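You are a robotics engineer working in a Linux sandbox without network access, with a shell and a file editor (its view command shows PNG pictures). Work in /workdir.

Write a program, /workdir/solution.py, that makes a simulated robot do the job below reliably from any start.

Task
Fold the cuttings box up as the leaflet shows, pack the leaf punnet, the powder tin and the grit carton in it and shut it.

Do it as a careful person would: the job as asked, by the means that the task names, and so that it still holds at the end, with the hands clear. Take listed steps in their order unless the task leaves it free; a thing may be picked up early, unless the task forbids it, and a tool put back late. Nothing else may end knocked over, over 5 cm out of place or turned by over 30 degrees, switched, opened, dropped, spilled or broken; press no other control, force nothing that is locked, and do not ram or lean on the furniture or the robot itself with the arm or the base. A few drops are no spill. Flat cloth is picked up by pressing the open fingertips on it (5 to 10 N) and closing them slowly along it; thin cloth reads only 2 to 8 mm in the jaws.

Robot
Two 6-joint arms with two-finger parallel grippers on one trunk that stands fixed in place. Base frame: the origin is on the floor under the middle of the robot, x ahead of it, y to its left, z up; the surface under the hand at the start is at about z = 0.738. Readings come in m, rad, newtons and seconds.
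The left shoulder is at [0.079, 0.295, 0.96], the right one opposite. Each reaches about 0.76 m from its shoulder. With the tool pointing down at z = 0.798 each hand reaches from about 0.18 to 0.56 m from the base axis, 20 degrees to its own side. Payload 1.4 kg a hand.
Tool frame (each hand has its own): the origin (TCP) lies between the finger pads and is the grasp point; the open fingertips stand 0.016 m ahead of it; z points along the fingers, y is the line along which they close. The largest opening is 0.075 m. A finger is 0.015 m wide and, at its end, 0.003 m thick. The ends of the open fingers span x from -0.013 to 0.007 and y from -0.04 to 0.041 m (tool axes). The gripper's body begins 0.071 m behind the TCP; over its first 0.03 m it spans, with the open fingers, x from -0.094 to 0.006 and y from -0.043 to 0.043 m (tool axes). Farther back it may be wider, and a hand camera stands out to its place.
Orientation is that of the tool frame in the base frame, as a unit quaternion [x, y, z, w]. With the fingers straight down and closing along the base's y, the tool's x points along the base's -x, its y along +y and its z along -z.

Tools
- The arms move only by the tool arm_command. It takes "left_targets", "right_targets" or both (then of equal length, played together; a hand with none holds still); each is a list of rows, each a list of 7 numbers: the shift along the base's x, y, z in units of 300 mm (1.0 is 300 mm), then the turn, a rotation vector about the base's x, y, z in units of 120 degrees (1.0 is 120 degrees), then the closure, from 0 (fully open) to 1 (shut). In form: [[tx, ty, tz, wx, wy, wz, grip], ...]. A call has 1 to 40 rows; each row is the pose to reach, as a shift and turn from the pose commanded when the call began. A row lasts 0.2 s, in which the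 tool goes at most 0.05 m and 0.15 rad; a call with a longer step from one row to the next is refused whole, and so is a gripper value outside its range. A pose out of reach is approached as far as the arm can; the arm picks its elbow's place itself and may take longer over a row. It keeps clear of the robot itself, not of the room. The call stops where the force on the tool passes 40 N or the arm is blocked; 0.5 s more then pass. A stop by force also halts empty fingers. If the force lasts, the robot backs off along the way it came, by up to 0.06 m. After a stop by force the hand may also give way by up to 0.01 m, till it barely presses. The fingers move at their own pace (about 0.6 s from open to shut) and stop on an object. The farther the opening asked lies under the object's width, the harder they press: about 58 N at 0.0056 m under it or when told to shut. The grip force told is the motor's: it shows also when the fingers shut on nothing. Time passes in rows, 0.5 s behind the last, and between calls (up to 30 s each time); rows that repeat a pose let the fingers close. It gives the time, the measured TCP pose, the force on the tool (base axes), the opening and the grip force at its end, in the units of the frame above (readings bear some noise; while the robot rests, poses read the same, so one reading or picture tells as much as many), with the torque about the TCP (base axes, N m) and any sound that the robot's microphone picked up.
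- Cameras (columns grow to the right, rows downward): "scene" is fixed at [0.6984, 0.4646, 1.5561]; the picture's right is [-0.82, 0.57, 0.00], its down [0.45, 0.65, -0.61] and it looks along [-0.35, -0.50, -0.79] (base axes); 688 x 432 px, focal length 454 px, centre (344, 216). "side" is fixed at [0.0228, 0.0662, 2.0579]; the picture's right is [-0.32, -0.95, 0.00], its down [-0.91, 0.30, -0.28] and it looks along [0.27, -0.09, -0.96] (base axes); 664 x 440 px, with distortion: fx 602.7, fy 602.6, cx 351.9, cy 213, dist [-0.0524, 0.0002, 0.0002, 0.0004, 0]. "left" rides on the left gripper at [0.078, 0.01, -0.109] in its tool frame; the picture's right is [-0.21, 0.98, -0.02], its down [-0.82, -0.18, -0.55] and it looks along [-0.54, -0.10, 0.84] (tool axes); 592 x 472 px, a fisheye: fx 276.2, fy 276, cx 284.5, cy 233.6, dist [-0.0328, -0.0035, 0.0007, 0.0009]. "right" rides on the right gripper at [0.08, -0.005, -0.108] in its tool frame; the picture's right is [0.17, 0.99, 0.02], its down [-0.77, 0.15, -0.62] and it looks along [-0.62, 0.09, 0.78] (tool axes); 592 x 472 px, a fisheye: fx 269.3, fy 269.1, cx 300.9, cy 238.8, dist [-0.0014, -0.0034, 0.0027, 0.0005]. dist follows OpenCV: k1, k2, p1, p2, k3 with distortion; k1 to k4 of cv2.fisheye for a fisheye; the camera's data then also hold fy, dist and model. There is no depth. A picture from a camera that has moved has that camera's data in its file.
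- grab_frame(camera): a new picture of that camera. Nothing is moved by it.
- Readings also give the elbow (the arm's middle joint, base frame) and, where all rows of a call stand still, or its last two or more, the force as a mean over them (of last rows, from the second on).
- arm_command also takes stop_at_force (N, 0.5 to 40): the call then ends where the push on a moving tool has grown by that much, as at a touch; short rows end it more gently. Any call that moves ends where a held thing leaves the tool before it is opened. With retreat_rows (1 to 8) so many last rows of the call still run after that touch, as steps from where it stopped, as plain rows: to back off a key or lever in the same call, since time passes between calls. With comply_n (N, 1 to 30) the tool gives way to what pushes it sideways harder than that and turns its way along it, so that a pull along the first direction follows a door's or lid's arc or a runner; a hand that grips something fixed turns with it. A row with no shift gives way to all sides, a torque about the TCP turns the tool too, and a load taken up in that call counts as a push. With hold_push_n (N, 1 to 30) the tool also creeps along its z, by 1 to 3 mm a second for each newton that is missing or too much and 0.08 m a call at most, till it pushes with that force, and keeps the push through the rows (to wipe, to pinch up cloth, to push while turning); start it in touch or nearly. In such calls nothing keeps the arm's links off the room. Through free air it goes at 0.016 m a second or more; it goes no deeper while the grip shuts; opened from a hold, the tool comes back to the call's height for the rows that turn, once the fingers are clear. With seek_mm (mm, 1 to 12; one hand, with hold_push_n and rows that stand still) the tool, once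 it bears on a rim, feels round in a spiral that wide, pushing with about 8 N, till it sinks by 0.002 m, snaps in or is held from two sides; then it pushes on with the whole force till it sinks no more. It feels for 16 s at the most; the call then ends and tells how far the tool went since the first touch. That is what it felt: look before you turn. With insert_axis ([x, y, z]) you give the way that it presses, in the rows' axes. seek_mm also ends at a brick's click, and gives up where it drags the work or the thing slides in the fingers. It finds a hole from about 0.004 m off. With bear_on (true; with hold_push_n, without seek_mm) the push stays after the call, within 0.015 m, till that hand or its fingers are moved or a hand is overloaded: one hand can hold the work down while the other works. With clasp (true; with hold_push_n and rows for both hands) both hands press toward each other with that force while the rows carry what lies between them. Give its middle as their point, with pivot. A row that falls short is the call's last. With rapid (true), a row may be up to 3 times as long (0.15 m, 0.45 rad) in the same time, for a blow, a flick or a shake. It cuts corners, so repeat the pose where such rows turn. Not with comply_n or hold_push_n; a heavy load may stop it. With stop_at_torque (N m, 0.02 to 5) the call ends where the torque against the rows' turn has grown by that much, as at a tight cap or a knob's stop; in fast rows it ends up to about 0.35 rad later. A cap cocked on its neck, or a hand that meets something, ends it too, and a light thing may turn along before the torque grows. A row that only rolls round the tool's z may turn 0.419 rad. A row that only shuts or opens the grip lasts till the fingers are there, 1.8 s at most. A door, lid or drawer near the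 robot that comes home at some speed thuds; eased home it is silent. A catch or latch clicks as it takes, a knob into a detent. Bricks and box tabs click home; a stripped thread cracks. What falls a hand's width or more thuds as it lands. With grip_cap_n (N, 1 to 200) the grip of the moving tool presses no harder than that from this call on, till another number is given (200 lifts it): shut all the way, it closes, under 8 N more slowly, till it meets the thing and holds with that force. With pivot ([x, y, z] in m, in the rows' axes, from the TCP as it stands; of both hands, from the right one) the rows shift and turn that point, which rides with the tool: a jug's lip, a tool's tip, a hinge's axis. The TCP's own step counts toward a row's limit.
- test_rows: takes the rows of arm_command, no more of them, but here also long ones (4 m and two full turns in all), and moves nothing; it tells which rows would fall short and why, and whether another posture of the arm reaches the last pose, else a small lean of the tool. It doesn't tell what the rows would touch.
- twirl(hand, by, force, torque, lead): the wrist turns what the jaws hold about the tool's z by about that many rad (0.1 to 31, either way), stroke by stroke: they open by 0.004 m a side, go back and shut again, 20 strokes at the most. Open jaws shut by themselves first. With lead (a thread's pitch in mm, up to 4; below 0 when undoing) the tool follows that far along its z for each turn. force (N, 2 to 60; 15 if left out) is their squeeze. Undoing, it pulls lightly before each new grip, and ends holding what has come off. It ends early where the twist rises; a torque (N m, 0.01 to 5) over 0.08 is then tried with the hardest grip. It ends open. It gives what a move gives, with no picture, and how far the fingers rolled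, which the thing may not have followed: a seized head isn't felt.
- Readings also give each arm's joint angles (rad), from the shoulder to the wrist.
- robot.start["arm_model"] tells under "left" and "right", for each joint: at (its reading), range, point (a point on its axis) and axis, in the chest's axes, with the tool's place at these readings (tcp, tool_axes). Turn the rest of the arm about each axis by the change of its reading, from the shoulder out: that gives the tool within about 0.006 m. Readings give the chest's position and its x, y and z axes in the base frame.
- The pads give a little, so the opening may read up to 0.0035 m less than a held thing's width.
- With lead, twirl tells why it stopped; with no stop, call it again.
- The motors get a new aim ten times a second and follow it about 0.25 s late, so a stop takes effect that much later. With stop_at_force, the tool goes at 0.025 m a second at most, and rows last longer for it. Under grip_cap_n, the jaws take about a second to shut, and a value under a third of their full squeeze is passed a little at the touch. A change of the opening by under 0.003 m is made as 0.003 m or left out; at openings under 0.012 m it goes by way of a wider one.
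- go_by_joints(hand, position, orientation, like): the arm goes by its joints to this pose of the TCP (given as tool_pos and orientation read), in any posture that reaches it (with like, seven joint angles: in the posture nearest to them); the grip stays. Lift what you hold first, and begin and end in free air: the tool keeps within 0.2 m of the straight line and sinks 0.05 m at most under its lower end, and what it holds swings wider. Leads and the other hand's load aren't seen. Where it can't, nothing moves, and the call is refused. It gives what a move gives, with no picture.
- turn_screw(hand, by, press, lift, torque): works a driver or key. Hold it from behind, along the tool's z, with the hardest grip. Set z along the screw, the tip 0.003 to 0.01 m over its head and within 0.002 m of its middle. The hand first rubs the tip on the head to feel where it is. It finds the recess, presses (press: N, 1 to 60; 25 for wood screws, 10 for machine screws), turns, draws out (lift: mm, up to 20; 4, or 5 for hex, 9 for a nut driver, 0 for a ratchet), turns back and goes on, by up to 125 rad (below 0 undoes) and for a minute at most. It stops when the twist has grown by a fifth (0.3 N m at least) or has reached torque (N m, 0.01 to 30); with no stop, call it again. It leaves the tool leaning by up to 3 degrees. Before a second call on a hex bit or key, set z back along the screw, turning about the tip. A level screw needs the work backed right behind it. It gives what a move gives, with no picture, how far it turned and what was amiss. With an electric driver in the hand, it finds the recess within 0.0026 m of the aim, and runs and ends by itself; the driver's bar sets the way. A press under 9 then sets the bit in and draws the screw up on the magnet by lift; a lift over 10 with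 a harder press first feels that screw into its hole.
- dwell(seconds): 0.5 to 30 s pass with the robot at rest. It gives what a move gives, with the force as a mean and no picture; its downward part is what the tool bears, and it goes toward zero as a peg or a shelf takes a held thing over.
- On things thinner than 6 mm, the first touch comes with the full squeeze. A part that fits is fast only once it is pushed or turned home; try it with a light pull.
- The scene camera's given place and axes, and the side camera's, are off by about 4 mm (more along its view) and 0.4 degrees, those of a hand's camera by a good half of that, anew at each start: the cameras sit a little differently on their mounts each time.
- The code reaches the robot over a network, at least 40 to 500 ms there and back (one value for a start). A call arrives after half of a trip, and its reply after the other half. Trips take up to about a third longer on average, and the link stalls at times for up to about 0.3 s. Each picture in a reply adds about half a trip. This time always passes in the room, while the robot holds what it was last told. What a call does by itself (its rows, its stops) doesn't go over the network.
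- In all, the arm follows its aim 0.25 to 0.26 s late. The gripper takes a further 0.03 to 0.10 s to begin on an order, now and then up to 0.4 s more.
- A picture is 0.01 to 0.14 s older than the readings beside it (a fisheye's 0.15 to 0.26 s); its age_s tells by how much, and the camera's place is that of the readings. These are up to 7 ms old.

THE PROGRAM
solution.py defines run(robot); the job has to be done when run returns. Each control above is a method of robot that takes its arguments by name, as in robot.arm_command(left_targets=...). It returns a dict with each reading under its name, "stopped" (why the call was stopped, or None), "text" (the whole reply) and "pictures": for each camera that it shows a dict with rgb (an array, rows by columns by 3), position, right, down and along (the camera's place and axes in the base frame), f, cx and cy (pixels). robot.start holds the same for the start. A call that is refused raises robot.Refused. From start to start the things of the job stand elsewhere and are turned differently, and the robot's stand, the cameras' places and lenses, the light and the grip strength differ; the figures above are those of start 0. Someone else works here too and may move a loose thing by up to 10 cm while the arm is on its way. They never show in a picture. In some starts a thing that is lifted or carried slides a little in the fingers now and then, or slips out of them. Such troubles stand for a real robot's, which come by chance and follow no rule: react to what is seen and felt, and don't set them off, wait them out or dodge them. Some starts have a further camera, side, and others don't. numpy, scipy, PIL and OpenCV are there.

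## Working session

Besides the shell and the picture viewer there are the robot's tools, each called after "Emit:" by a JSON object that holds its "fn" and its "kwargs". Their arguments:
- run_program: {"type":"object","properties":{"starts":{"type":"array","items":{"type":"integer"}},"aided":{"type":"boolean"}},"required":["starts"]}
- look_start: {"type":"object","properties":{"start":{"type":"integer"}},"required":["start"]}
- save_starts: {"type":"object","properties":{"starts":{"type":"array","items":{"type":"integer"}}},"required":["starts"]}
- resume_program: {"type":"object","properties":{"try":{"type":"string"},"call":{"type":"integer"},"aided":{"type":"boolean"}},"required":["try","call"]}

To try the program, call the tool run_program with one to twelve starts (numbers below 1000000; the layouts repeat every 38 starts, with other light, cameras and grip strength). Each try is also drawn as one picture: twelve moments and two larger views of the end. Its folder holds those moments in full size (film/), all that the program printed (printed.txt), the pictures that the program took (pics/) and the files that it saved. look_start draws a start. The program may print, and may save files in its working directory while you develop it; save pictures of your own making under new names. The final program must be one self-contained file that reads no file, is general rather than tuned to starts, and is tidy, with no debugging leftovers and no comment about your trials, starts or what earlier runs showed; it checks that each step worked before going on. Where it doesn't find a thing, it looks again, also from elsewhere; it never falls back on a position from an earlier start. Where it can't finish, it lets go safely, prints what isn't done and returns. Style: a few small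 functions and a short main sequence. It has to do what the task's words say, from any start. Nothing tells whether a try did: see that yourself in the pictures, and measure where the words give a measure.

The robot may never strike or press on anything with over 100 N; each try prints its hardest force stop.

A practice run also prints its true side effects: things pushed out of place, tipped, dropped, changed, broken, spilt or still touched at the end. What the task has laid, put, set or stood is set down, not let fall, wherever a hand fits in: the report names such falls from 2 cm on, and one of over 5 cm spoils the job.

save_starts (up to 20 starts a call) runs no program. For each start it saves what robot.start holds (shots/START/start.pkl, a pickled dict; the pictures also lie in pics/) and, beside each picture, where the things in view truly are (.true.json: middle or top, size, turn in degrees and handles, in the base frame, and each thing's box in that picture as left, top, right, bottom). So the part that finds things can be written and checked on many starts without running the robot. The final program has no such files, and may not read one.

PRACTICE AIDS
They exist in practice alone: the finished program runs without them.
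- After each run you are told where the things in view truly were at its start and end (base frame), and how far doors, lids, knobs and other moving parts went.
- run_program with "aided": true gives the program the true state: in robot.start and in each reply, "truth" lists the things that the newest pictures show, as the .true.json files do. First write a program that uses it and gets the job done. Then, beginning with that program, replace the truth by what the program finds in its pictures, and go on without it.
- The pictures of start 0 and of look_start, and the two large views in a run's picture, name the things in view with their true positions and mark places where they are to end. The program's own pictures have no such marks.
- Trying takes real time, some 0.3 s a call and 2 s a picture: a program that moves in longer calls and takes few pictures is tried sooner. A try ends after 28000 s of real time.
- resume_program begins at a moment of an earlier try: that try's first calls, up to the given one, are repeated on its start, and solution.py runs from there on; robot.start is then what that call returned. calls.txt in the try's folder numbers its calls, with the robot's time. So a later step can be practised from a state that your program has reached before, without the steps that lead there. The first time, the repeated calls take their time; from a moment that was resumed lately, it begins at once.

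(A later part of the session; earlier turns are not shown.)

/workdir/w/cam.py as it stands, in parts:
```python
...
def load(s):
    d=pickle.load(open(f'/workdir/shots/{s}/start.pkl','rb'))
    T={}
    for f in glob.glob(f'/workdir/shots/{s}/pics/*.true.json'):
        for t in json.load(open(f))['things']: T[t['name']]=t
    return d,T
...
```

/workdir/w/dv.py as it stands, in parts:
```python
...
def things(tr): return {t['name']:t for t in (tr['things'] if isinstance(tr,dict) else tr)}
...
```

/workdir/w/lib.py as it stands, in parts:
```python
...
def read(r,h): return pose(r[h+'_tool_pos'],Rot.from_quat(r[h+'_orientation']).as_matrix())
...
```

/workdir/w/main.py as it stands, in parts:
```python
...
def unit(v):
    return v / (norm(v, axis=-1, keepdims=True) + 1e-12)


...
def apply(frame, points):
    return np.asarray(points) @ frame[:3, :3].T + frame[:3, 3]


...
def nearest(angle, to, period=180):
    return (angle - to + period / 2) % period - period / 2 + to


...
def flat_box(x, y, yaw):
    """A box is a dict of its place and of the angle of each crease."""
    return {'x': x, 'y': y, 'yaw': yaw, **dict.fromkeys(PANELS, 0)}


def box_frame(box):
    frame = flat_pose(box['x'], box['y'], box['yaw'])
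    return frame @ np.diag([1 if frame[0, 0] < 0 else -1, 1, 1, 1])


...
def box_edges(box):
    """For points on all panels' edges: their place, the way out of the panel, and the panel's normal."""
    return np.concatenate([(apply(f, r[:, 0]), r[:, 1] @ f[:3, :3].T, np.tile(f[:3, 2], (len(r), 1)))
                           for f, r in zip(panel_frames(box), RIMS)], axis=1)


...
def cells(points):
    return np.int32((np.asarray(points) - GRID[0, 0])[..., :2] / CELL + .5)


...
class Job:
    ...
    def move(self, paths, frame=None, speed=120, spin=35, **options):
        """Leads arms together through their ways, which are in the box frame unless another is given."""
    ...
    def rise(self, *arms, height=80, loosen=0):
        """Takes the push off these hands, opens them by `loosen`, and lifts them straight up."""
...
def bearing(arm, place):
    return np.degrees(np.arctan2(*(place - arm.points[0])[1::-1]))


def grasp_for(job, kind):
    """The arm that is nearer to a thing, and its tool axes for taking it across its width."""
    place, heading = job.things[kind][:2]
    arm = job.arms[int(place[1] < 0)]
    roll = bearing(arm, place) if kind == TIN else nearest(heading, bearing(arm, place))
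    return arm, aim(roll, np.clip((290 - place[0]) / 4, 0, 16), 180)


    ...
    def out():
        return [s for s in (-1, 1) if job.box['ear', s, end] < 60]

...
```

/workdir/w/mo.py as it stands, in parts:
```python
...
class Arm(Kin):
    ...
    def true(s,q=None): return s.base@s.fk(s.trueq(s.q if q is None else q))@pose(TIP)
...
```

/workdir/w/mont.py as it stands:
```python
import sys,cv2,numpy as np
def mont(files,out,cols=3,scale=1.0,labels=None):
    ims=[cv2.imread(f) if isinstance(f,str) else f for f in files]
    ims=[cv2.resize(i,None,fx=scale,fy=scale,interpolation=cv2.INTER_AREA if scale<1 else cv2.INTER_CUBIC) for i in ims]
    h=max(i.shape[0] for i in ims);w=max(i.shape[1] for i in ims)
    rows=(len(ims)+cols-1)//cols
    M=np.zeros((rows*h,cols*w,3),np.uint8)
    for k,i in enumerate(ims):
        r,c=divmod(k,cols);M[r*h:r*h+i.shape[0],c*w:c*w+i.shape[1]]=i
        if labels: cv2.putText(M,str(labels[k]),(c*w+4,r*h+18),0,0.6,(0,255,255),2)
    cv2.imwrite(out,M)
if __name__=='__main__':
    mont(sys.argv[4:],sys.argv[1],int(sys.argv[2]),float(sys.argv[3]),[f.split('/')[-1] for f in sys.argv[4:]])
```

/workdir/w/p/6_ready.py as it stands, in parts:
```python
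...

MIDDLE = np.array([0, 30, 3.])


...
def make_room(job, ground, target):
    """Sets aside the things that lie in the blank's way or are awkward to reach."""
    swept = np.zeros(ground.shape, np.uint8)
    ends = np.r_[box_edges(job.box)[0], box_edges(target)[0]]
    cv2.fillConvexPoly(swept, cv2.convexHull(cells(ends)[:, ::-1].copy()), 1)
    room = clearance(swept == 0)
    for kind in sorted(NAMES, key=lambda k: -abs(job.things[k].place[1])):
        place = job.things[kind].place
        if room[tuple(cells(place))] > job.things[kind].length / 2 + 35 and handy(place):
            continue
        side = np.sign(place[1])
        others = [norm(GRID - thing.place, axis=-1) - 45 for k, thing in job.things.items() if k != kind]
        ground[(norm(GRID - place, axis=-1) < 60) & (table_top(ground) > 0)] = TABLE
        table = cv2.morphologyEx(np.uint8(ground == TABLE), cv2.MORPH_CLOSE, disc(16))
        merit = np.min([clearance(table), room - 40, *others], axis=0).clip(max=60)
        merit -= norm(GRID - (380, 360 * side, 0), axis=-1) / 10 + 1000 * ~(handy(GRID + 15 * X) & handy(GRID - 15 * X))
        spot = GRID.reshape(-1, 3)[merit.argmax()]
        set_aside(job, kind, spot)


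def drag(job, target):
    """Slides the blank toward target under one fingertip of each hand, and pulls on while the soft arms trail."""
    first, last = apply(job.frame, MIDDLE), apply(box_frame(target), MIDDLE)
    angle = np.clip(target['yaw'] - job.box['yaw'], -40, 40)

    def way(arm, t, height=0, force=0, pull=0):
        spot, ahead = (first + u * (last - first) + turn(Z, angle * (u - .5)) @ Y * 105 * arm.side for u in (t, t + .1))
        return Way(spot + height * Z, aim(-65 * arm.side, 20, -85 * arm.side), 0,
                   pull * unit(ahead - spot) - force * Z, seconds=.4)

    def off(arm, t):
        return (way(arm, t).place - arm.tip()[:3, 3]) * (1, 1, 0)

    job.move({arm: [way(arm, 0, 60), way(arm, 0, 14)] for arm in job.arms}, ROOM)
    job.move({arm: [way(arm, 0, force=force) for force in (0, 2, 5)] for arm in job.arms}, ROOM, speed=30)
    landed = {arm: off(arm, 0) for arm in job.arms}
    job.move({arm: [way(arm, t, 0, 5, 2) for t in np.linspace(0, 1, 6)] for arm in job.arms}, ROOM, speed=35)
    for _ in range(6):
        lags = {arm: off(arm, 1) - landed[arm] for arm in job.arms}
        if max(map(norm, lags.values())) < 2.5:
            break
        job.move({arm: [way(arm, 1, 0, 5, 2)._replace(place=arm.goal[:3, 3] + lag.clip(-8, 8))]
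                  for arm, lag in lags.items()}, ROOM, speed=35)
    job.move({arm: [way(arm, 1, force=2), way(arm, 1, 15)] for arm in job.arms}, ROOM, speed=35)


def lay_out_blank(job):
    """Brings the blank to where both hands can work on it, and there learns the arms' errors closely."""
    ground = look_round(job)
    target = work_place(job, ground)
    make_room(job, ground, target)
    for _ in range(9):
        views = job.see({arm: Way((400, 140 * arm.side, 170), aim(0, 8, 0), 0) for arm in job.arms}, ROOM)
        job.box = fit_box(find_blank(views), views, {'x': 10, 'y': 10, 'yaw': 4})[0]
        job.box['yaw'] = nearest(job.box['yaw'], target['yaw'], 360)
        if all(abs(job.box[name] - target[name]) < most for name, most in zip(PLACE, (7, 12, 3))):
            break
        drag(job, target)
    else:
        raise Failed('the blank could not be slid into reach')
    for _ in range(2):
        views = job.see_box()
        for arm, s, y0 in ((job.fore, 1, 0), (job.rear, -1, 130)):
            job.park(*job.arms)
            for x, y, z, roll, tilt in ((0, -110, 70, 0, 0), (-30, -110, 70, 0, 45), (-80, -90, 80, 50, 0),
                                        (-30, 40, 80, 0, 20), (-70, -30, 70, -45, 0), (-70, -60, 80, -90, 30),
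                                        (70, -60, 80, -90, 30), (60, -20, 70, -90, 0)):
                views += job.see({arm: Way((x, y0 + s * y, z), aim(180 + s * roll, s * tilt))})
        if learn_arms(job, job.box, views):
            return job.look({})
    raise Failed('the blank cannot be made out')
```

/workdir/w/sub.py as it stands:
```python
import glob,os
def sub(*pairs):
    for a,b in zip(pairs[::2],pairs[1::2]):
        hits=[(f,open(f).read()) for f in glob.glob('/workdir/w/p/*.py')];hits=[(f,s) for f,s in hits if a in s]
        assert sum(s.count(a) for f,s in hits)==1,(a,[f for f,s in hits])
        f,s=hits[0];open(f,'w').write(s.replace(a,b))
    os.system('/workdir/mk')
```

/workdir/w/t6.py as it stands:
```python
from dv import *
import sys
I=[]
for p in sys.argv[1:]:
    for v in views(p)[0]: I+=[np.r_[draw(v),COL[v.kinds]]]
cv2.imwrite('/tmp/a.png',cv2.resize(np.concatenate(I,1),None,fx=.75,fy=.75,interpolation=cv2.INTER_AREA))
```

Emit:
{"fn": "run_program", "kwargs": {"starts": [13], "aided": true}}

```text
start 13: the program ran to its end; ended at 206 s after 102 calls; force stops 0; side effects: none; picture: runs/071_start13/film.png
truly, at the start (base frame, m): cuttings box middle [0.338, -0.03, 0.74], turned -21.0 degrees; leaf punnet middle [0.398, 0.367, 0.749], turned -147.0 degrees; cuttings box inside top [0.339, -0.028, 0.741], turned -21.0 degrees; powder tin middle [0.429, -0.346, 0.749], turned -6.0 degrees; grit carton middle [0.302, 0.319, 0.748], turned 33.0 degrees; cuttings box front wall middle [0.305, -0.118, 0.74], turned to -0.0 degrees (shut 90.0, open 0.0); cuttings box wall top middle [0.295, -0.145, 0.74], turned to -0.0 degrees (shut 90.0, open 0.0); cuttings box inner wall middle [0.285, -0.172,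 0.74], turned to -0.0 degrees (shut 90.0, open 0.0); cuttings box right front ear middle [0.405, -0.156, 0.74], turned to -0.0 degrees (shut 90.0, open 0.0); cuttings box left front ear middle [0.204, -0.081, 0.74], turned to -0.0 degrees (shut 90.0, open 0.0); cuttings box right side middle [0.438, -0.067, 0.74], turned to -0.0 degrees (shut 90.0, open 0.0); cuttings box left side middle [0.238, 0.008, 0.74], turned to -0.0 degrees (shut 90.0, open 0.0); cuttings box back wall middle [0.371, 0.059, 0.74], turned to -0.0 degrees (shut 90.0, open 0.0); cuttings box left lid wing middle [0.314, 0.179, 0.74], turned to 0.0 degrees (shut 90.0, open 0.0); cuttings box left back ear middle [0.271, 0.096, 0.74], turned to 0.0 degrees (shut 90.0, open 0.0); cuttings box right back ear middle [0.471, 0.021, 0.74], turned to 0.0 degrees (shut 90.0, open 0.0)
truly, at the end (base frame, m): cuttings box middle [0.365, -0.046, 0.74], turned -7.0 degrees; leaf punnet middle [0.398, 0.367, 0.749], turned -147.0 degrees; cuttings box inside top [0.366, -0.044, 0.741], turned -7.0 degrees; powder tin middle [0.429, -0.346, 0.749], turned -6.0 degrees; grit carton middle [0.302, 0.319, 0.748], turned 33.0 degrees; cuttings box lid middle [0.387, 0.137, 0.74], turned to 0.0 degrees (shut 90.0, open 0.0); cuttings box front wall middle [0.354, -0.14, 0.74], turned to 0.0 degrees (shut 90.0, open 0.0); cuttings box back wall middle [0.377, 0.048, 0.74], turned to -0.0 degrees (shut 90.0, open 0.0); cuttings box wall top middle [0.351, -0.168, 0.74], turned to 0.0 degrees (shut 90.0, open 0.0); cuttings box inner wall middle [0.347, -0.197, 0.74], turned to 0.0 degrees (shut 90.0, open 0.0); cuttings box right front ear middle [0.46, -0.153, 0.74], turned to 0.0 degrees (shut 90.0, open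 0.0); cuttings box left lid wing middle [0.292, 0.152, 0.74], turned to 0.1 degrees (shut 90.0, open 0.0); cuttings box left back ear middle [0.27, 0.061, 0.74], turned to 0.0 degrees (shut 90.0, open 0.0); cuttings box right side middle [0.472, -0.058, 0.74], turned to 0.0 degrees (shut 90.0, open 0.0); cuttings box right lid wing middle [0.483, 0.129, 0.74], turned to 0.0 degrees (shut 90.0, open 0.0); cuttings box right back ear middle [0.483, 0.035, 0.74], turned to -0.0 degrees (shut 90.0, open 0.0)
truly, parts that move: cuttings box front wall turns from 90 (shut) to 0 (open) degrees: -0 at the start, -0 to -0 on the way, 0 at the end; cuttings box wall top turns from 90 (shut) to 0 (open) degrees: -0 at the start, -0 to -0 on the way, 0 at the end; cuttings box inner wall turns from 90 (shut) to 0 (open) degrees: -0 at the start, -0 to -0 on the way, 0 at the end; cuttings box right front ear turns from 90 (shut) to 0 (open) degrees: -0 at the start, -0 to -0 on the way, 0 at the end; cuttings box left front ear turns from 90 (shut) to 0 (open) degrees: -0 at the start, -0 to -0 on the way, 0 at the end; cuttings box right side turns from 90 (shut) to 0 (open) degrees: -0 at the start, -0 to -0 on the way, 0 at the end; cuttings box left side turns from 90 (shut) to 0 (open) degrees: -0 at the start, -0 to -0 on the way, -0 at the end; cuttings box back wall turns from 90 (shut) to 0 (open) degrees: -0 at the start, -0 to -0 on the way, -0 at the end
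Stopped: the blank could not be slid into reach. Not done: laying out the blank.
```

```bash
cd /workdir; ./lq 071_start13 14 60 | grep "drag" | head -32
```

```text
17 drag K[19 133 17] off[2 -1 -1] w0 F[-19 -73 17] off[3 -1 -1] w0.0
18 drag K[19 133 3] off[0 -1 2] w0 F[-19 -73 3] w0.0
19 drag K[20 119 3] off[-3 4 2] w0 F[-87 -62 3] off[16 -10 -1] w0 | x=349 y=-38 yaw=-14
20 drag K[22 114 3] off[-5 6 3] w0 F[-94 -56 3] off[17 -14 -1] w0 | x=351 y=-40 yaw=-13
21 drag K[25 112 3] off[-7 7 3] w0 F[-100 -50 3] off[19 -19 -1] w0 | x=353 y=-41
22 drag K[27 112 3] off[-9 6 3] w0 F[-105 -44 3] off[19 -21 -2] w0 | yaw=-12
23 drag K[20 119 18] off[-2 0 2] w0 F[-87 -62 18] w0.0
27 drag K[12 134 17] off[3 1 -1] w0 F[-12 -74 17] off[2 -1 -1] w0.0
28 drag K[12 134 3] off[1 0 3] w0 F[-12 -74 3] w0.0
29 drag K[17 130 3] off[-3 1 3] w0 F[-52 -68 3] off[16 -6 -1] w0 | x=356 y=-43 yaw=-11
30 drag K[21 129 3] off[-7 2 2] w0 F[-59 -63 3] off[18 -10 -2] w0.0
31 drag K[25 128 3] off[-9 2 3] w0 F[-66 -59 3] off[20 -12 -2] w0 | x=358 y=-44 yaw=-10
32 drag K[27 128 3] off[-9 1 3] w0 F[-71 -55 3] off[19 -14 -1] w0 | x=359 yaw=-9
33 drag K[17 130 18] w0 F[-52 -68 18] w0 | x=360 yaw=-8
37 drag K[8 135 17] off[2 0 -1] w0 F[-8 -75 17] w0.0
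38 drag K[8 135 3] off[1 0 3] w0 F[-8 -75 3] w0.0
39 drag K[12 134 3] off[-2 -1 2] w0 F[-38 -70 3] off[19 -5 -1] w0.0
40 drag K[14 134 3] off[-4 -1 3] w0 F[-45 -67 3] off[19 -7 -1] w0.0
41 drag K[16 134 3] off[-5 -1 3] w0 F[-53 -64 3] off[20 -8 -1] w0 | x=361
42 drag K[18 134 3] off[-7 -1 3] w0 F[-57 -63 3] off[20 -8 -1] w0.0
43 drag K[12 134 18] off[-1 2 0] w0 F[-38 -70 18] off[-1 2 1] w0.0
47 drag K[8 135 17] off[2 0 -1] w0 F[-8 -75 17] off[2 -2 -1] w0.0
48 drag K[8 135 3] off[1 0 2] w0 F[-8 -75 3] w0.0
49 drag K[11 134 3] off[-2 -1 2] w0 F[-35 -71 3] off[19 -5 -1] w0.0
50 drag K[13 134 3] off[-4 -1 3] w0 F[-43 -67 3] off[20 -8 -1] w0.0
51 drag K[15 135 3] off[-4 -1 3] w0 F[-50 -64 3] off[18 -8 -1] w0 | x=362 yaw=-7
52 drag K[11 134 18] off[-2 -1 0] w0 F[-35 -71 18] off[0 2 1] w0.0
56 drag K[7 135 17] off[2 1 -2] w0 F[-7 -75 17] w0.0
57 drag K[7 135 3] off[2 0 2] w0 F[-7 -75 3] w0.0
58 drag K[10 135 3] off[0 0 3] w0 F[-32 -71 3] off[20 -5 -1] w0.0
59 drag K[11 136 3] off[-2 -1 2] w0 F[-40 -68 3] off[21 -7 -1] w0 | x=363
60 drag K[13 136 3] off[-3 -2 2] w0 F[-47 -65 3] off[21 -8 -1] w0.0
```

```bash
cd /workdir/w; python3 t6.py 071_start13/v/$(ls ../runs/071_start13/v | sed 's/.pkl//' | sort -n | tail -1); cd ..; for d in runs/0{69,70}_*; do echo $(basename $d) $(grep "drag.*| .*=" $d/log.txt | sed -E 's/.*\| //' | grep -o "yaw=[-0-9]*" | tr '\n' ' ') '<-' $(grep -m1 CAL $d/log.txt | grep -o "x=.* true"); done
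```

```text
069_start10 yaw=-0 <- x=457 y=-205 yaw=10 true
069_start11 yaw=179 yaw=-179 yaw=179 <- x=498 y=-121 yaw=163 true
069_start12 yaw=174 yaw=177 yaw=178 <- x=448 y=-17 yaw=148 true
069_start3 yaw=174 yaw=180 <- x=426 y=28 yaw=157 true
069_start8 yaw=-1 <- x=360 y=4 yaw=9 true
069_start9 yaw=168 yaw=169 yaw=177 yaw=179 <- x=539 y=108 yaw=147 true
070_start13 yaw=-9 yaw=-7 yaw=-6 yaw=-5 yaw=-4 yaw=-3 <- x=337 y=-29 yaw=340 true
070_start14 yaw=2 yaw=0 <- x=363 y=-158 yaw=14 true
070_start15 yaw=-165 yaw=-177 <- x=364 y=87 yaw=222 true
070_start24 yaw=-179 <- x=343 y=124 yaw=201 true
070_start26 yaw=-1 <- x=516 y=-207 yaw=364 true
070_start27 yaw=-178 <- x=322 y=-7 yaw=197 true
```

View /tmp/a.png

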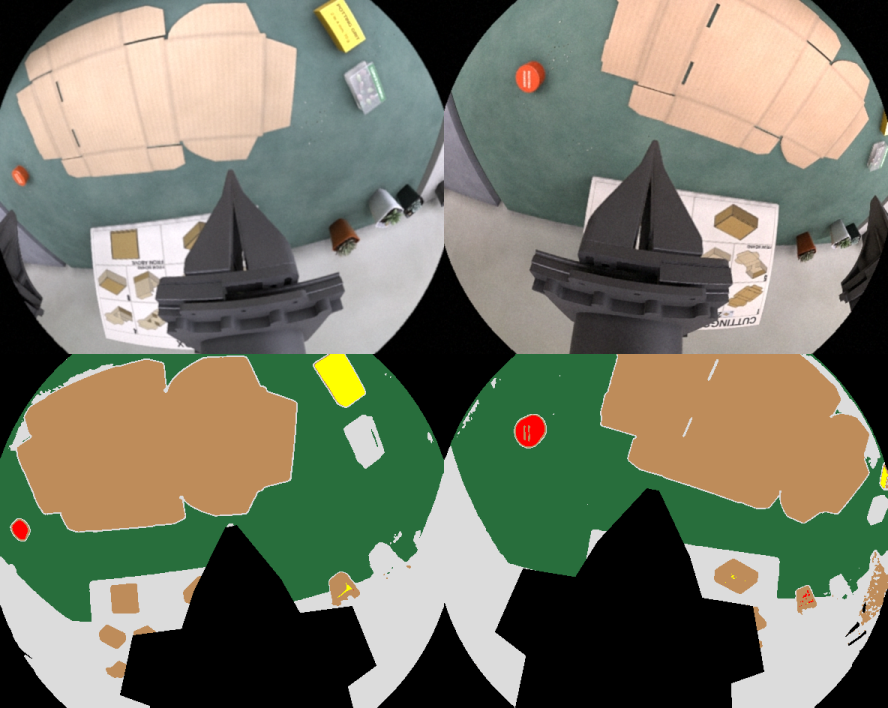

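```bash
cd /workdir/w; grep -n "def load" -A8 cam.py; python3 - <<'P'
from dv import *
import json,glob
for n in range(38):
    T={}
    for f in glob.glob(f'../shots/{n}/pics/*.true.json'): T.update(things(json.load(open(f))))
    t=T['cuttings box'];b=flat_box(t['centre'][0]*1000,t['centre'][1]*1000,t['yaw']);F=box_frame(b);out=[]
    for s in(1,-1):
        P=apply(F,[(90*s,-137,0),(-112*s,136,0)]);P=P[np.argsort(-P[:,1])]
        r=np.hypot(P[:,0]-60,P[:,1]-(300,-300));out.append((max(r.max()-520,280-P[:,0].min()),P[:,0].min(),r.max()))
    print(n,round(nearest(b['yaw'],0)),np.int32(min(out)[1:]),end='; ')
P
```

```text
16:def load(s):
17-    d=pickle.load(open(f'/workdir/shots/{s}/start.pkl','rb'))
18-    T={}
19-    for f in glob.glob(f'/workdir/shots/{s}/pics/*.true.json'):
20-        for t in json.load(open(f))['things']: T[t['name']]=t
21-    return d,T
22-def boxframe(T):
23-    b=T['cuttings box']; c=np.array(T['cuttings box']['centre'])
24-    yaw=np.radians(b['yaw'])
0 6 [289 410]; 1 50 [346 395]; 2 -57 [348 464]; 3 -23 [395 444]; 4 -2 [283 485]; 5 -14 [461 532]; 6 20 [387 430]; 7 -11 [320 502]; 8 9 [294 417]; 9 -33 [538 552]; 10 10 [321 507]; 11 -17 [450 504]; 12 -32 [445 425]; 13 -21 [282 331]; 14 14 [307 481]; 15 42 [336 373]; 16 3 [433 577]; 17 16 [266 406]; 18 -5 [381 542]; 19 13 [384 585]; 20 -21 [381 431]; 21 7 [329 438]; 22 5 [352 523]; 23 1 [244 443]; 24 21 [287 344]; 25 32 [362 343]; 26 5 [394 560]; 27 17 [253 341]; 28 -13 [331 535]; 29 -62 [336 427]; 30 -75 [369 559]; 31 7 [410 529]; 32 -32 [281 294]; 33 -31 [451 521]; 34 -7 [414 547]; 35 30 [511 553]; 36 43 [439 433]; 37 -39 [397 379]; 
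```

```bash
cd /workdir/w; python3 - <<'P'
from sub import sub
s=open('p/6_ready.py').read()
a=s.index("def drag(job");b=s.index("def lay_out_blank")
sub(s[a:b],'''def slide_blank(job, target):
    """Takes the blank between two fingertips in opposite notches and pushes on until the soft arms are at target."""
    def spot(arm, s, part, out=0):
        notch, mouth = NOTCHES[int(arm is job.rear)] * (s, 1, 1)
        return apply(box_frame(between(job.box, target, part)), notch + out * mouth)

    def awkward(s):
        places = {arm: spot(arm, s, 0) for arm in job.arms}
        return max(200 - sum(arm.side * place[1] for arm, place in places.items()),
                   *(max(stretch(arm, place) - 510, 290 - place[0]) for arm, place in places.items()))

    def way(arm, part, out, height=0, force=0, pull=0):
        place = spot(arm, diagonal, part, out)
        axes = aim(-65 * arm.side, np.clip(stretch(arm, place) / 5 - 80, 0, 35), bearing(arm, place))
        push = pull * unit(spot(arm, diagonal, part + .1, out) - place) - force * Z
        return Way(place + height * Z, axes, 0, push, seconds=.4)

    diagonal = min((1, -1), key=awkward)
    job.move({arm: [way(arm, 0, 15, 60), way(arm, 0, 15, 12)] for arm in job.arms}, ROOM)
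    job.move({arm: [way(arm, 0, 15), way(arm, 0, 15, 0, 1.5), way(arm, 0, -6, 0, 1.5),
                    *(way(arm, part, -6, 0, 1.5, 1) for part in np.linspace(0, 1, 7))] for arm in job.arms},
             ROOM, speed=30)
    for _ in range(3):
        lags = {arm: (spot(arm, diagonal, 1) - arm.tip()[:3, 3]) * (1, 1, 0) for arm in job.arms}
        job.move({arm: [way(arm, 1, 0, 0, 1.5, 1)._replace(place=arm.goal[:3, 3] + lag.clip(-8, 8))]
                  for arm, lag in lags.items()}, ROOM, speed=30)
    job.move({arm: [way(arm, 1, 3, 0, 1.5), way(arm, 1, 8), way(arm, 1, 8, 15)] for arm in job.arms}, ROOM, speed=30)


''',"MIDDLE = np.array([0, 30, 3.])\n",'''# A notch in the blank's outline at its front and one across from it at its back, each with the way out of it.
NOTCHES = np.array([[(84, -129, 0), (.7, -.7, 0)], [(-98, 130, 0), (-.9, .43, 0)]])


def between(box, target, part):
    return flat_box(*(box[name] + part * (target[name] - box[name]) for name in PLACE))
''',"        drag(job, target)\n","        with suppress(Stopped):\n            slide_blank(job, target)\n        job.rise(*job.arms)\n",
"""    ends = np.r_[box_edges(job.box)[0], box_edges(target)[0]]
    cv2.fillConvexPoly(swept, cv2.convexHull(cells(ends)""","""    edges = np.concatenate([box_edges(between(job.box, target, part))[0] for part in (0, .5, 1)])
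    cv2.fillConvexPoly(swept, cv2.convexHull(cells(edges)""",
"def grasp_for(",'''def stretch(arm, place):
    return norm((place - arm.points[0])[..., :2], axis=-1)


def grasp_for(''')
P
cd ..; ./sol ""
```

```text
(no output)
```

Emit:
{"fn": "run_program", "kwargs": {"starts": [13,26,19,23,30,35], "aided": true}}

```text
start 13: the program ran to its end; ended at 918 s after 316 calls; force stops 0; side effects: none; picture: runs/072_start13/film.png
truly, at the start (base frame, m): cuttings box middle [0.338, -0.03, 0.74], turned -21.0 degrees; leaf punnet middle [0.398, 0.367, 0.749], turned -147.0 degrees; cuttings box inside top [0.339, -0.028, 0.741], turned -21.0 degrees; powder tin middle [0.429, -0.346, 0.749], turned -6.0 degrees; grit carton middle [0.302, 0.319, 0.748], turned 33.0 degrees; cuttings box front wall middle [0.305, -0.118, 0.74], turned to -0.0 degrees (shut 90.0, open 0.0); cuttings box wall top middle [0.295, -0.145, 0.74], turned to -0.0 degrees (shut 90.0, open 0.0); cuttings box inner wall middle [0.285, -0.172, 0.74], turned to -0.0 degrees (shut 90.0, open 0.0); cuttings box right front ear middle [0.405, -0.156, 0.74], turned to -0.0 degrees (shut 90.0, open 0.0); cuttings box left front ear middle [0.204, -0.081, 0.74], turned to -0.0 degrees (shut 90.0, open 0.0); cuttings box right side middle [0.438, -0.067, 0.74], turned to -0.0 degrees (shut 90.0, open 0.0); cuttings box left side middle [0.238, 0.008, 0.74], turned to -0.0 degrees (shut 90.0, open 0.0); cuttings box back wall middle [0.371, 0.059, 0.74], turned to -0.0 degrees (shut 90.0, open 0.0); cuttings box left lid wing middle [0.314, 0.179, 0.74], turned to 0.0 degrees (shut 90.0, open 0.0); cuttings box left back ear middle [0.271, 0.096, 0.74], turned to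 0.0 degrees (shut 90.0, open 0.0); cuttings box right back ear middle [0.471, 0.021, 0.74], turned to 0.0 degrees (shut 90.0, open 0.0)
truly, at the end (base frame, m): cuttings box middle [0.384, -0.044, 0.74], turned -1.0 degrees; leaf punnet middle [0.416, -0.047, 0.752], turned 88.0 degrees; cuttings box inside top [0.384, -0.042, 0.741], turned -1.0 degrees; grit carton middle [0.354, -0.017, 0.751], turned -1.0 degrees; cuttings box wall top middle [0.382, -0.11, 0.791], turned to 82.9 degrees (shut 90.0, open 0.0); cuttings box front wall middle [0.382, -0.113, 0.765], turned to 89.5 degrees (shut 90.0, open 0.0); cuttings box inner wall middle [0.382, -0.106, 0.766], turned to 96.2 degrees (shut 90.0, open 0.0); cuttings box lid flap middle [0.383, -0.101, 0.765], turned to 85.6 degrees (shut 90.0, open 0.0); cuttings box right front ear middle [0.435, -0.11, 0.765], turned to 89.6 degrees (shut 90.0, open 0.0); cuttings box left front ear middle [0.33, -0.108, 0.765], turned to 89.6 degrees (shut 90.0, open 0.0); cuttings box lid middle [0.384, -0.037, 0.789], turned to 94.2 degrees (shut 90.0, open 0.0); cuttings box right side middle [0.465, -0.045, 0.765], turned to 89.7 degrees (shut 90.0, open 0.0); cuttings box right lid wing middle [0.459, -0.04, 0.769], turned to 94.1 degrees (shut 90.0, open 0.0); cuttings box left side middle [0.302, -0.042, 0.765], turned to 89.7 degrees (shut 90.0, open 0.0); cuttings box left lid wing middle [0.307, -0.037, 0.769], turned to 90.1 degrees (shut 90.0, open 0.0); cuttings box back wall middle [0.385, 0.027, 0.765], turned to 87.6 degrees (shut 90.0, open 0.0)
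truly, parts that move: cuttings box front wall turns from 90 (shut) to 0 (open) degrees: -0 at the start, -1.3 to 90.5 on the way, 89.5 at the end; cuttings box wall top turns from 90 (shut) to 0 (open) degrees: -0 at the start, -0.6 to 98 on the way, 82.9 at the end; cuttings box inner wall turns from 90 (shut) to 0 (open) degrees: -0 at the start, -0.4 to 111.9 on the way, 96.2 at the end; cuttings box right front ear turns from 90 (shut) to 0 (open) degrees: -0 at the start, -47.5 to 142.9 on the way, 89.6 at the end; cuttings box left front ear turns from 90 (shut) to 0 (open) degrees: -0 at the start, -49.5 to 143 on the way, 89.6 at the end; cuttings box right side turns from 90 (shut) to 0 (open) degrees: -0 at the start, -5.2 to 151.9 on the way, 89.7 at the end; cuttings box left side turns from 90 (shut) to 0 (open) degrees: -0 at the start, -0 to 152.1 on the way, 89.7 at the end; cuttings box back wall turns from 90 (shut) to 0 (open) degrees: -0 at the start, -1.8 to 90.5 on the way, 87.6 at the end
The box is folded, packed and shut.

start 26: the program ran to its end; ended at 957 s after 354 calls; force stops 0; side effects: none; picture: runs/072_start26/film.png
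truly, at the start (base frame, m): cuttings box middle [0.518, -0.207, 0.739], turned 5.0 degrees; leaf punnet middle [0.462, -0.489, 0.747], turned -137.0 degrees; cuttings box inside top [0.518, -0.205, 0.74], turned 5.0 degrees; powder tin middle [0.611, 0.247, 0.748], turned -114.0 degrees; grit carton middle [0.502, 0.27, 0.747], turned -45.0 degrees; cuttings box left lid wing middle [0.407, -0.028, 0.739], turned to 0.0 degrees (shut 90.0, open 0.0); cuttings box lid flap middle [0.496, 0.062, 0.739], turned to 0.0 degrees (shut 90.0, open 0.0); cuttings box left side middle [0.411, -0.215, 0.739], turned to -0.0 degrees (shut 90.0, open 0.0); cuttings box lid middle [0.503, -0.023, 0.739], turned to 0.0 degrees (shut 90.0, open 0.0); cuttings box left front ear middle [0.419, -0.31, 0.739], turned to -0.0 degrees (shut 90.0, open 0.0); cuttings box left back ear middle [0.404, -0.121, 0.739], turned to 0.0 degrees (shut 90.0, open 0.0); cuttings box back wall middle [0.51, -0.112, 0.739], turned to -0.0 degrees (shut 90.0, open 0.0); cuttings box front wall middle [0.525, -0.301, 0.739], turned to -0.0 degrees (shut 90.0, open 0.0); cuttings box wall top middle [0.528, -0.33, 0.739], turned to -0.0 degrees (shut 90.0, open 0.0); cuttings box right lid wing middle [0.599, -0.012, 0.739], turned to 0.0 degrees (shut 90.0, open 0.0); cuttings box inner wall middle [0.53, -0.358, 0.739], turned to -0.0 degrees (shut 90.0, open 0.0)
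truly, at the end (base frame, m): cuttings box middle [0.411, -0.049, 0.739], turned -1.0 degrees; leaf punnet middle [0.446, -0.051, 0.75], turned -91.0 degrees; cuttings box inside top [0.412, -0.048, 0.74], turned -1.0 degrees; powder tin middle [0.376, -0.021, 0.751], turned 161.0 degrees; grit carton middle [0.382, -0.073, 0.75], turned -2.0 degrees; cuttings box wall top middle [0.411, -0.115, 0.79], turned to 86.8 degrees (shut 90.0, open 0.0); cuttings box front wall middle [0.411, -0.119, 0.764], turned to 89.4 degrees (shut 90.0, open 0.0); cuttings box inner wall middle [0.411, -0.112, 0.765], turned to 92.4 degrees (shut 90.0, open 0.0); cuttings box right front ear middle [0.463, -0.116, 0.764], turned to 89.6 degrees (shut 90.0, open 0.0); cuttings box left front ear middle [0.358, -0.115, 0.764], turned to 89.6 degrees (shut 90.0, open 0.0); cuttings box lid flap middle [0.411, -0.107, 0.762], turned to 84.5 degrees (shut 90.0, open 0.0); cuttings box lid middle [0.412, -0.042, 0.786], turned to 95.2 degrees (shut 90.0, open 0.0); cuttings box right side middle [0.493, -0.05, 0.764], turned to 89.8 degrees (shut 90.0, open 0.0); cuttings box right lid wing middle [0.487, -0.045, 0.767], turned to 93.8 degrees (shut 90.0, open 0.0); cuttings box left side middle [0.33, -0.048, 0.764], turned to 89.8 degrees (shut 90.0, open 0.0); cuttings box left lid wing middle [0.335, -0.044, 0.767], turned to 89.9 degrees (shut 90.0, open 0.0)
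truly, parts that move: cuttings box left lid wing turns from 90 (shut) to 0 (open) degrees: 0 at the start, -0.8 to 172 on the way, 89.9 at the end; cuttings box lid flap turns from 90 (shut) to 0 (open) degrees: 0 at the start, 0 to 137.8 on the way, 84.5 at the end; cuttings box left side turns from 90 (shut) to 0 (open) degrees: -0 at the start, -0.6 to 154.5 on the way, 89.8 at the end; cuttings box lid turns from 90 (shut) to 0 (open) degrees: 0 at the start, -0.9 to 95.2 on the way, 95.2 at the end; cuttings box left front ear turns from 90 (shut) to 0 (open) degrees: -0 at the start, -57.6 to 143.1 on the way, 89.6 at the end; cuttings box left back ear turns from 90 (shut) to 0 (open) degrees: 0 at the start, -57.5 to 143.2 on the way, 89.5 at the end; cuttings box back wall turns from 90 (shut) to 0 (open) degrees: -0 at the start, -2.4 to 90.5 on the way, 87.7 at the end; cuttings box front wall turns from 90 (shut) to 0 (open) degrees: -0 at the start, -0.1 to 90.5 on the way, 89.4 at the end
The box is folded, packed and shut.

start 19: the program ran to its end; ended at 1248 s after 468 calls; force stops 0; side effects: none; picture: runs/072_start19/film.png
truly, at the start (base frame, m): cuttings box middle [0.524, -0.127, 0.743], turned 13.0 degrees; leaf punnet middle [0.335, 0.209, 0.753], turned 118.0 degrees; cuttings box inside top [0.523, -0.125, 0.745], turned 13.0 degrees; powder tin middle [0.44, -0.354, 0.753], turned -37.0 degrees; grit carton middle [0.527, 0.324, 0.752], turned 102.0 degrees; cuttings box lid flap middle [0.461, 0.135, 0.743], turned to 0.0 degrees (shut 90.0, open 0.0); cuttings box left lid wing middle [0.387, 0.033, 0.743], turned to 0.0 degrees (shut 90.0, open 0.0); cuttings box left side middle [0.42, -0.152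, 0.743], turned to -0.0 degrees (shut 90.0, open 0.0); cuttings box left back ear middle [0.398, -0.06, 0.743], turned to 0.0 degrees (shut 90.0, open 0.0); cuttings box lid middle [0.481, 0.052, 0.743], turned to 0.0 degrees (shut 90.0, open 0.0); cuttings box left front ear middle [0.442, -0.244, 0.743], turned to -0.0 degrees (shut 90.0, open 0.0); cuttings box right lid wing middle [0.574, 0.077, 0.743], turned to 0.0 degrees (shut 90.0, open 0.0); cuttings box back wall middle [0.502, -0.035, 0.743], turned to -0.0 degrees (shut 90.0, open 0.0); cuttings box front wall middle [0.546, -0.219, 0.743], turned to -0.0 degrees (shut 90.0, open 0.0); cuttings box wall top middle [0.553, -0.247, 0.743], turned to -0.0 degrees (shut 90.0, open 0.0); cuttings box inner wall middle [0.559, -0.275, 0.743], turned to -0.0 degrees (shut 90.0, open 0.0)
truly, at the end (base frame, m): cuttings box middle [0.374, -0.087, 0.743], turned -4.0 degrees; leaf punnet middle [0.408, -0.106, 0.756], turned 77.0 degrees; cuttings box inside top [0.374, -0.086, 0.745], turned -4.0 degrees; powder tin middle [0.338, -0.116, 0.756], turned 36.0 degrees; grit carton middle [0.347, -0.062, 0.755], turned 176.0 degrees; cuttings box wall top middle [0.369, -0.153, 0.795], turned to 87.1 degrees (shut 90.0, open 0.0); cuttings box front wall middle [0.368, -0.157, 0.769], turned to 89.4 degrees (shut 90.0, open 0.0); cuttings box inner wall middle [0.369, -0.149, 0.77], turned to 92.1 degrees (shut 90.0, open 0.0); cuttings box left front ear middle [0.317, -0.149, 0.769], turned to 89.6 degrees (shut 90.0, open 0.0); cuttings box right front ear middle [0.421, -0.157, 0.769], turned to 89.6 degrees (shut 90.0, open 0.0); cuttings box lid flap middle [0.369, -0.145, 0.767], turned to 84.6 degrees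 (shut 90.0, open 0.0); cuttings box lid middle [0.374, -0.08, 0.791], turned to 95.1 degrees (shut 90.0, open 0.0); cuttings box left side middle [0.292, -0.081, 0.769], turned to 89.8 degrees (shut 90.0, open 0.0); cuttings box right side middle [0.455, -0.093, 0.769], turned to 89.8 degrees (shut 90.0, open 0.0); cuttings box left lid wing middle [0.297, -0.077, 0.772], turned to 90.6 degrees (shut 90.0, open 0.0); cuttings box right lid wing middle [0.451, -0.088, 0.772], turned to 90.5 degrees (shut 90.0, open 0.0)
truly, parts that move: cuttings box lid flap turns from 90 (shut) to 0 (open) degrees: 0 at the start, 0 to 135.6 on the way, 84.6 at the end; cuttings box left lid wing turns from 90 (shut) to 0 (open) degrees: 0 at the start, 0 to 172 on the way, 90.6 at the end; cuttings box left side turns from 90 (shut) to 0 (open) degrees: -0 at the start, -0 to 152.5 on the way, 89.8 at the end; cuttings box left back ear turns from 90 (shut) to 0 (open) degrees: 0 at the start, -50.9 to 142.7 on the way, 89.5 at the end; cuttings box lid turns from 90 (shut) to 0 (open) degrees: 0 at the start, -0.9 to 95.1 on the way, 95.1 at the end; cuttings box left front ear turns from 90 (shut) to 0 (open) degrees: -0 at the start, -50.9 to 143 on the way, 89.6 at the end; cuttings box right lid wing turns from 90 (shut) to 0 (open) degrees: 0 at the start, 0 to 172 on the way, 90.5 at the end; cuttings box back wall turns from 90 (shut) to 0 (open) degrees: -0 at the start, -2.4 to 90.5 on the way, 87.7 at the end
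The box is folded, packed and shut.

start 23: the program ran to its end; ended at 1001 s after 349 calls; force stops 1, the hardest at 40 N; side effects: none; picture: runs/072_start23/film.png
truly, at the start (base frame, m): cuttings box middle [0.337, 0.042, 0.733], turned -179.0 degrees; leaf punnet middle [0.285, 0.298, 0.742], turned -20.0 degrees; cuttings box inside top [0.337, 0.04, 0.735], turned -179.0 degrees; powder tin middle [0.382, 0.264, 0.743], turned 85.0 degrees; grit carton middle [0.371, -0.407, 0.742], turned 44.0 degrees; cuttings box inner wall middle [0.334, 0.194, 0.733], turned to -0.0 degrees (shut 90.0, open 0.0); cuttings box wall top middle [0.335, 0.166, 0.733], turned to -0.0 degrees (shut 90.0, open 0.0); cuttings box front wall middle [0.335, 0.137, 0.733], turned to -0.0 degrees (shut 90.0, open 0.0); cuttings box right back ear middle [0.231, -0.054, 0.733], turned to 0.0 degrees (shut 90.0, open 0.0); cuttings box left front ear middle [0.442, 0.139, 0.733], turned to -0.0 degrees (shut 90.0, open 0.0); cuttings box right lid wing middle [0.244, -0.147, 0.733], turned to 0.0 degrees (shut 90.0, open 0.0); cuttings box right front ear middle [0.228, 0.135, 0.733], turned to -0.0 degrees (shut 90.0, open 0.0); cuttings box back wall middle [0.338, -0.053, 0.733], turned to -0.0 degrees (shut 90.0, open 0.0); cuttings box lid middle [0.34, -0.142, 0.733], turned to 0.0 degrees (shut 90.0, open 0.0); cuttings box right side middle [0.23, 0.04, 0.733], turned to -0.0 degrees (shut 90.0, open 0.0); cuttings box left side middle [0.444, 0.044, 0.733], turned to -0.0 degrees (shut 90.0, open 0.0)
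truly, at the end (base frame, m): cuttings box middle [0.37, 0.049, 0.733], turned 175.0 degrees; leaf punnet middle [0.405, 0.046, 0.745], turned -94.0 degrees; cuttings box inside top [0.37, 0.047, 0.735], turned 175.0 degrees; powder tin middle [0.338, 0.081, 0.746], turned -3.0 degrees; grit carton middle [0.338, 0.029, 0.745], turned -5.0 degrees; cuttings box wall top middle [0.376, 0.115, 0.784], turned to 87.7 degrees (shut 90.0, open 0.0); cuttings box front wall middle [0.376, 0.118, 0.759], turned to 89.4 degrees (shut 90.0, open 0.0); cuttings box inner wall middle [0.376, 0.111, 0.759], turned to 91.5 degrees (shut 90.0, open 0.0); cuttings box lid flap middle [0.375, 0.106, 0.759], turned to 85.6 degrees (shut 90.0, open 0.0); cuttings box right front ear middle [0.324, 0.119, 0.759], turned to 89.6 degrees (shut 90.0, open 0.0); cuttings box left front ear middle [0.428, 0.11, 0.759], turned to 89.6 degrees (shut 90.0, open 0.0); cuttings box lid middle [0.37, 0.042, 0.782], turned to 94.1 degrees (shut 90.0, open 0.0); cuttings box right side middle [0.289, 0.056, 0.759], turned to 89.7 degrees (shut 90.0, open 0.0); cuttings box left side middle [0.451, 0.042, 0.759], turned to 89.7 degrees (shut 90.0, open 0.0); cuttings box right lid wing middle [0.293, 0.051, 0.763], turned to 90.4 degrees (shut 90.0, open 0.0); cuttings box left lid wing middle [0.446, 0.038, 0.763], turned to 92.0 degrees (shut 90.0, open 0.0)
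truly, parts that move: cuttings box inner wall turns from 90 (shut) to 0 (open) degrees: -0 at the start, -0 to 110.2 on the way, 91.5 at the end; cuttings box wall top turns from 90 (shut) to 0 (open) degrees: -0 at the start, -0 to 97.9 on the way, 87.7 at the end; cuttings box front wall turns from 90 (shut) to 0 (open) degrees: -0 at the start, -0.1 to 90.5 on the way, 89.4 at the end; cuttings box right back ear turns from 90 (shut) to 0 (open) degrees: 0 at the start, -59.6 to 142.3 on the way, 89.5 at the end; cuttings box left front ear turns from 90 (shut) to 0 (open) degrees: -0 at the start, -69.9 to 143.2 on the way, 89.6 at the end; cuttings box right lid wing turns from 90 (shut) to 0 (open) degrees: 0 at the start, 0 to 172 on the way, 90.4 at the end; cuttings box right front ear turns from 90 (shut) to 0 (open) degrees: -0 at the start, -59.6 to 143 on the way, 89.6 at the end; cuttings box back wall turns from 90 (shut) to 0 (open) degrees: -0 at the start, -1 to 90.5 on the way, 88.1 at the end
The box is folded, packed and shut.

start 30: the program ran to its end; ended at 939 s after 351 calls; force stops 0; side effects: none; picture: runs/072_start30/film.png
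truly, at the start (base frame, m): cuttings box middle [0.472, -0.025, 0.736], turned 105.0 degrees; leaf punnet middle [0.271, -0.468, 0.745], turned -178.0 degrees; cuttings box inside top [0.47, -0.026, 0.738], turned 105.0 degrees; powder tin middle [0.406, 0.31, 0.745], turned 136.0 degrees; grit carton middle [0.316, 0.231, 0.745], turned 78.0 degrees; cuttings box right back ear middle [0.353, 0.054, 0.736], turned to 0.0 degrees (shut 90.0, open 0.0); cuttings box right side middle [0.444, 0.078, 0.736], turned to -0.0 degrees (shut 90.0, open 0.0); cuttings box right lid wing middle [0.266, 0.019, 0.736], turned to 0.0 degrees (shut 90.0, open 0.0); cuttings box right front ear middle [0.536, 0.102, 0.736], turned to -0.0 degrees (shut 90.0, open 0.0); cuttings box left lid wing middle [0.315, -0.166, 0.736], turned to 0.0 degrees (shut 90.0, open 0.0); cuttings box lid middle [0.293, -0.073, 0.736], turned to 0.0 degrees (shut 90.0, open 0.0); cuttings box lid flap middle [0.211, -0.095, 0.736], turned to 0.0 degrees (shut 90.0, open 0.0); cuttings box left back ear middle [0.408, -0.153, 0.736], turned to 0.0 degrees (shut 90.0, open 0.0); cuttings box back wall middle [0.38, -0.05, 0.736], turned to -0.0 degrees (shut 90.0, open 0.0); cuttings box front wall middle [0.563, -0.001, 0.736], turned to -0.0 degrees (shut 90.0, open 0.0); cuttings box left side middle [0.499, -0.129, 0.736], turned to -0.0 degrees (shut 90.0, open 0.0)
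truly, at the end (base frame, m): cuttings box middle [0.374, 0.049, 0.736], turned -179.0 degrees; leaf punnet middle [0.407, 0.053, 0.748], turned -88.0 degrees; cuttings box inside top [0.374, 0.048, 0.738], turned -179.0 degrees; powder tin middle [0.336, 0.072, 0.748], turned 47.0 degrees; grit carton middle [0.339, 0.022, 0.748], turned -178.0 degrees; cuttings box wall top middle [0.373, 0.115, 0.787], turned to 87.0 degrees (shut 90.0, open 0.0); cuttings box front wall middle [0.373, 0.119, 0.762], turned to 89.4 degrees (shut 90.0, open 0.0); cuttings box inner wall middle [0.373, 0.112, 0.762], turned to 92.2 degrees (shut 90.0, open 0.0); cuttings box lid flap middle [0.373, 0.107, 0.762], turned to 85.5 degrees (shut 90.0, open 0.0); cuttings box right front ear middle [0.32, 0.114, 0.762], turned to 89.6 degrees (shut 90.0, open 0.0); cuttings box left front ear middle [0.425, 0.116, 0.762], turned to 89.6 degrees (shut 90.0, open 0.0); cuttings box lid middle [0.374, 0.042, 0.785], turned to 94.3 degrees (shut 90.0, open 0.0); cuttings box right side middle [0.292, 0.048, 0.762], turned to 89.7 degrees (shut 90.0, open 0.0); cuttings box right lid wing middle [0.297, 0.043, 0.766], turned to 90.1 degrees (shut 90.0, open 0.0); cuttings box left side middle [0.456, 0.051, 0.762], turned to 89.7 degrees (shut 90.0, open 0.0); cuttings box left lid wing middle [0.45, 0.046, 0.766], turned to 93.5 degrees (shut 90.0, open 0.0)
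truly, parts that move: cuttings box right back ear turns from 90 (shut) to 0 (open) degrees: 0 at the start, -58.3 to 142.5 on the way, 89.5 at the end; cuttings box right side turns from 90 (shut) to 0 (open) degrees: -0 at the start, -0 to 154.6 on the way, 89.7 at the end; cuttings box right lid wing turns from 90 (shut) to 0 (open) degrees: 0 at the start, 0 to 172 on the way, 90.1 at the end; cuttings box right front ear turns from 90 (shut) to 0 (open) degrees: -0 at the start, -58.3 to 142.8 on the way, 89.6 at the end; cuttings box left lid wing turns from 90 (shut) to 0 (open) degrees: 0 at the start, 0 to 172 on the way, 93.5 at the end; cuttings box lid turns from 90 (shut) to 0 (open) degrees: 0 at the start, -0.9 to 94.3 on the way, 94.3 at the end; cuttings box lid flap turns from 90 (shut) to 0 (open) degrees: 0 at the start, 0 to 133.7 on the way, 85.5 at the end; cuttings box left back ear turns from 90 (shut) to 0 (open) degrees: 0 at the start, -29.9 to 143.5 on the way, 89.5 at the end
The box is folded, packed and shut.

start 35: the program ran to its end; ended at 1240 s after 449 calls; force stops 1, the hardest at 40 N; side effects: none; picture: runs/072_start35/film.png
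truly, at the start (base frame, m): cuttings box middle [0.521, -0.132, 0.74], turned 30.0 degrees; leaf punnet middle [0.52, -0.411, 0.749], turned -152.0 degrees; cuttings box inside top [0.52, -0.13, 0.741], turned 30.0 degrees; powder tin middle [0.295, 0.063, 0.749], turned -131.0 degrees; grit carton middle [0.36, 0.26, 0.748], turned 63.0 degrees; cuttings box left side middle [0.428, -0.186, 0.74], turned to -0.0 degrees (shut 90.0, open 0.0); cuttings box left front ear middle [0.476, -0.268, 0.74], turned to -0.0 degrees (shut 90.0, open 0.0); cuttings box left lid wing middle [0.343, -0.018, 0.74], turned to 0.0 degrees (shut 90.0, open 0.0); cuttings box lid flap middle [0.386, 0.101, 0.74], turned to 0.0 degrees (shut 90.0, open 0.0); cuttings box left back ear middle [0.381, -0.104, 0.74], turned to 0.0 degrees (shut 90.0, open 0.0); cuttings box lid middle [0.428, 0.027, 0.74], turned to 0.0 degrees (shut 90.0, open 0.0); cuttings box front wall middle [0.568, -0.214, 0.74], turned to -0.0 degrees (shut 90.0, open 0.0); cuttings box wall top middle [0.583, -0.239, 0.74], turned to -0.0 degrees (shut 90.0, open 0.0); cuttings box inner wall middle [0.597, -0.264, 0.74], turned to -0.0 degrees (shut 90.0, open 0.0); cuttings box back wall middle [0.473, -0.05, 0.74], turned to -0.0 degrees (shut 90.0, open 0.0); cuttings box right lid wing middle [0.51, 0.078, 0.74], turned to 0.0 degrees (shut 90.0, open 0.0)
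truly, at the end (base frame, m): cuttings box middle [0.344, -0.041, 0.74], turned -13.0 degrees; cuttings box inside top [0.344, -0.039, 0.741], turned -13.0 degrees; powder tin middle [0.317, -0.014, 0.752], turned 173.0 degrees; grit carton middle [0.307, -0.059, 0.751], turned -13.0 degrees; cuttings box wall top middle [0.33, -0.106, 0.791], turned to 86.6 degrees (shut 90.0, open 0.0); cuttings box front wall middle [0.329, -0.109, 0.765], turned to 89.4 degrees (shut 90.0, open 0.0); cuttings box inner wall middle [0.33, -0.102, 0.766], turned to 92.6 degrees (shut 90.0, open 0.0); cuttings box right front ear middle [0.381, -0.117, 0.765], turned to 89.6 degrees (shut 90.0, open 0.0); cuttings box left front ear middle [0.221, -0.092, 0.765], turned to -67.8 degrees (shut 90.0, open 0.0); cuttings box lid middle [0.346, -0.034, 0.787], turned to 95.1 degrees (shut 90.0, open 0.0); cuttings box left side middle [0.264, -0.023, 0.765], turned to 89.8 degrees (shut 90.0, open 0.0); cuttings box right side middle [0.424, -0.059, 0.765], turned to 89.8 degrees (shut 90.0, open 0.0); cuttings box right lid wing middle [0.419, -0.053, 0.768], turned to 93.9 degrees (shut 90.0, open 0.0); cuttings box left lid wing middle [0.269, -0.019, 0.768], turned to 88.0 degrees (shut 90.0, open 0.0); cuttings box back wall middle [0.359, 0.027, 0.765], turned to 87.7 degrees (shut 90.0, open 0.0); cuttings box left back ear middle [0.307, 0.035, 0.765], turned to 89.5 degrees (shut 90.0, open 0.0)
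truly, parts that move: cuttings box left side turns from 90 (shut) to 0 (open) degrees: -0 at the start, -0 to 152.2 on the way, 89.8 at the end; cuttings box left front ear turns from 90 (shut) to 0 (open) degrees: -0 at the start, -68.3 to -0 on the way, -67.8 at the end; cuttings box left lid wing turns from 90 (shut) to 0 (open) degrees: 0 at the start, 0 to 169.8 on the way, 88 at the end; cuttings box lid flap turns from 90 (shut) to 0 (open) degrees: 0 at the start, 0 to 133.4 on the way, 84.6 at the end; cuttings box left back ear turns from 90 (shut) to 0 (open) degrees: 0 at the start, -49.5 to 143.1 on the way, 89.5 at the end; cuttings box lid turns from 90 (shut) to 0 (open) degrees: 0 at the start, -1.1 to 95.1 on the way, 95.1 at the end; cuttings box front wall turns from 90 (shut) to 0 (open) degrees: -0 at the start, -0.1 to 90.5 on the way, 89.4 at the end; cuttings box wall top turns from 90 (shut) to 0 (open) degrees: -0 at the start, -0 to 89.3 on the way, 86.6 at the end
The box is folded, packed and shut.
```

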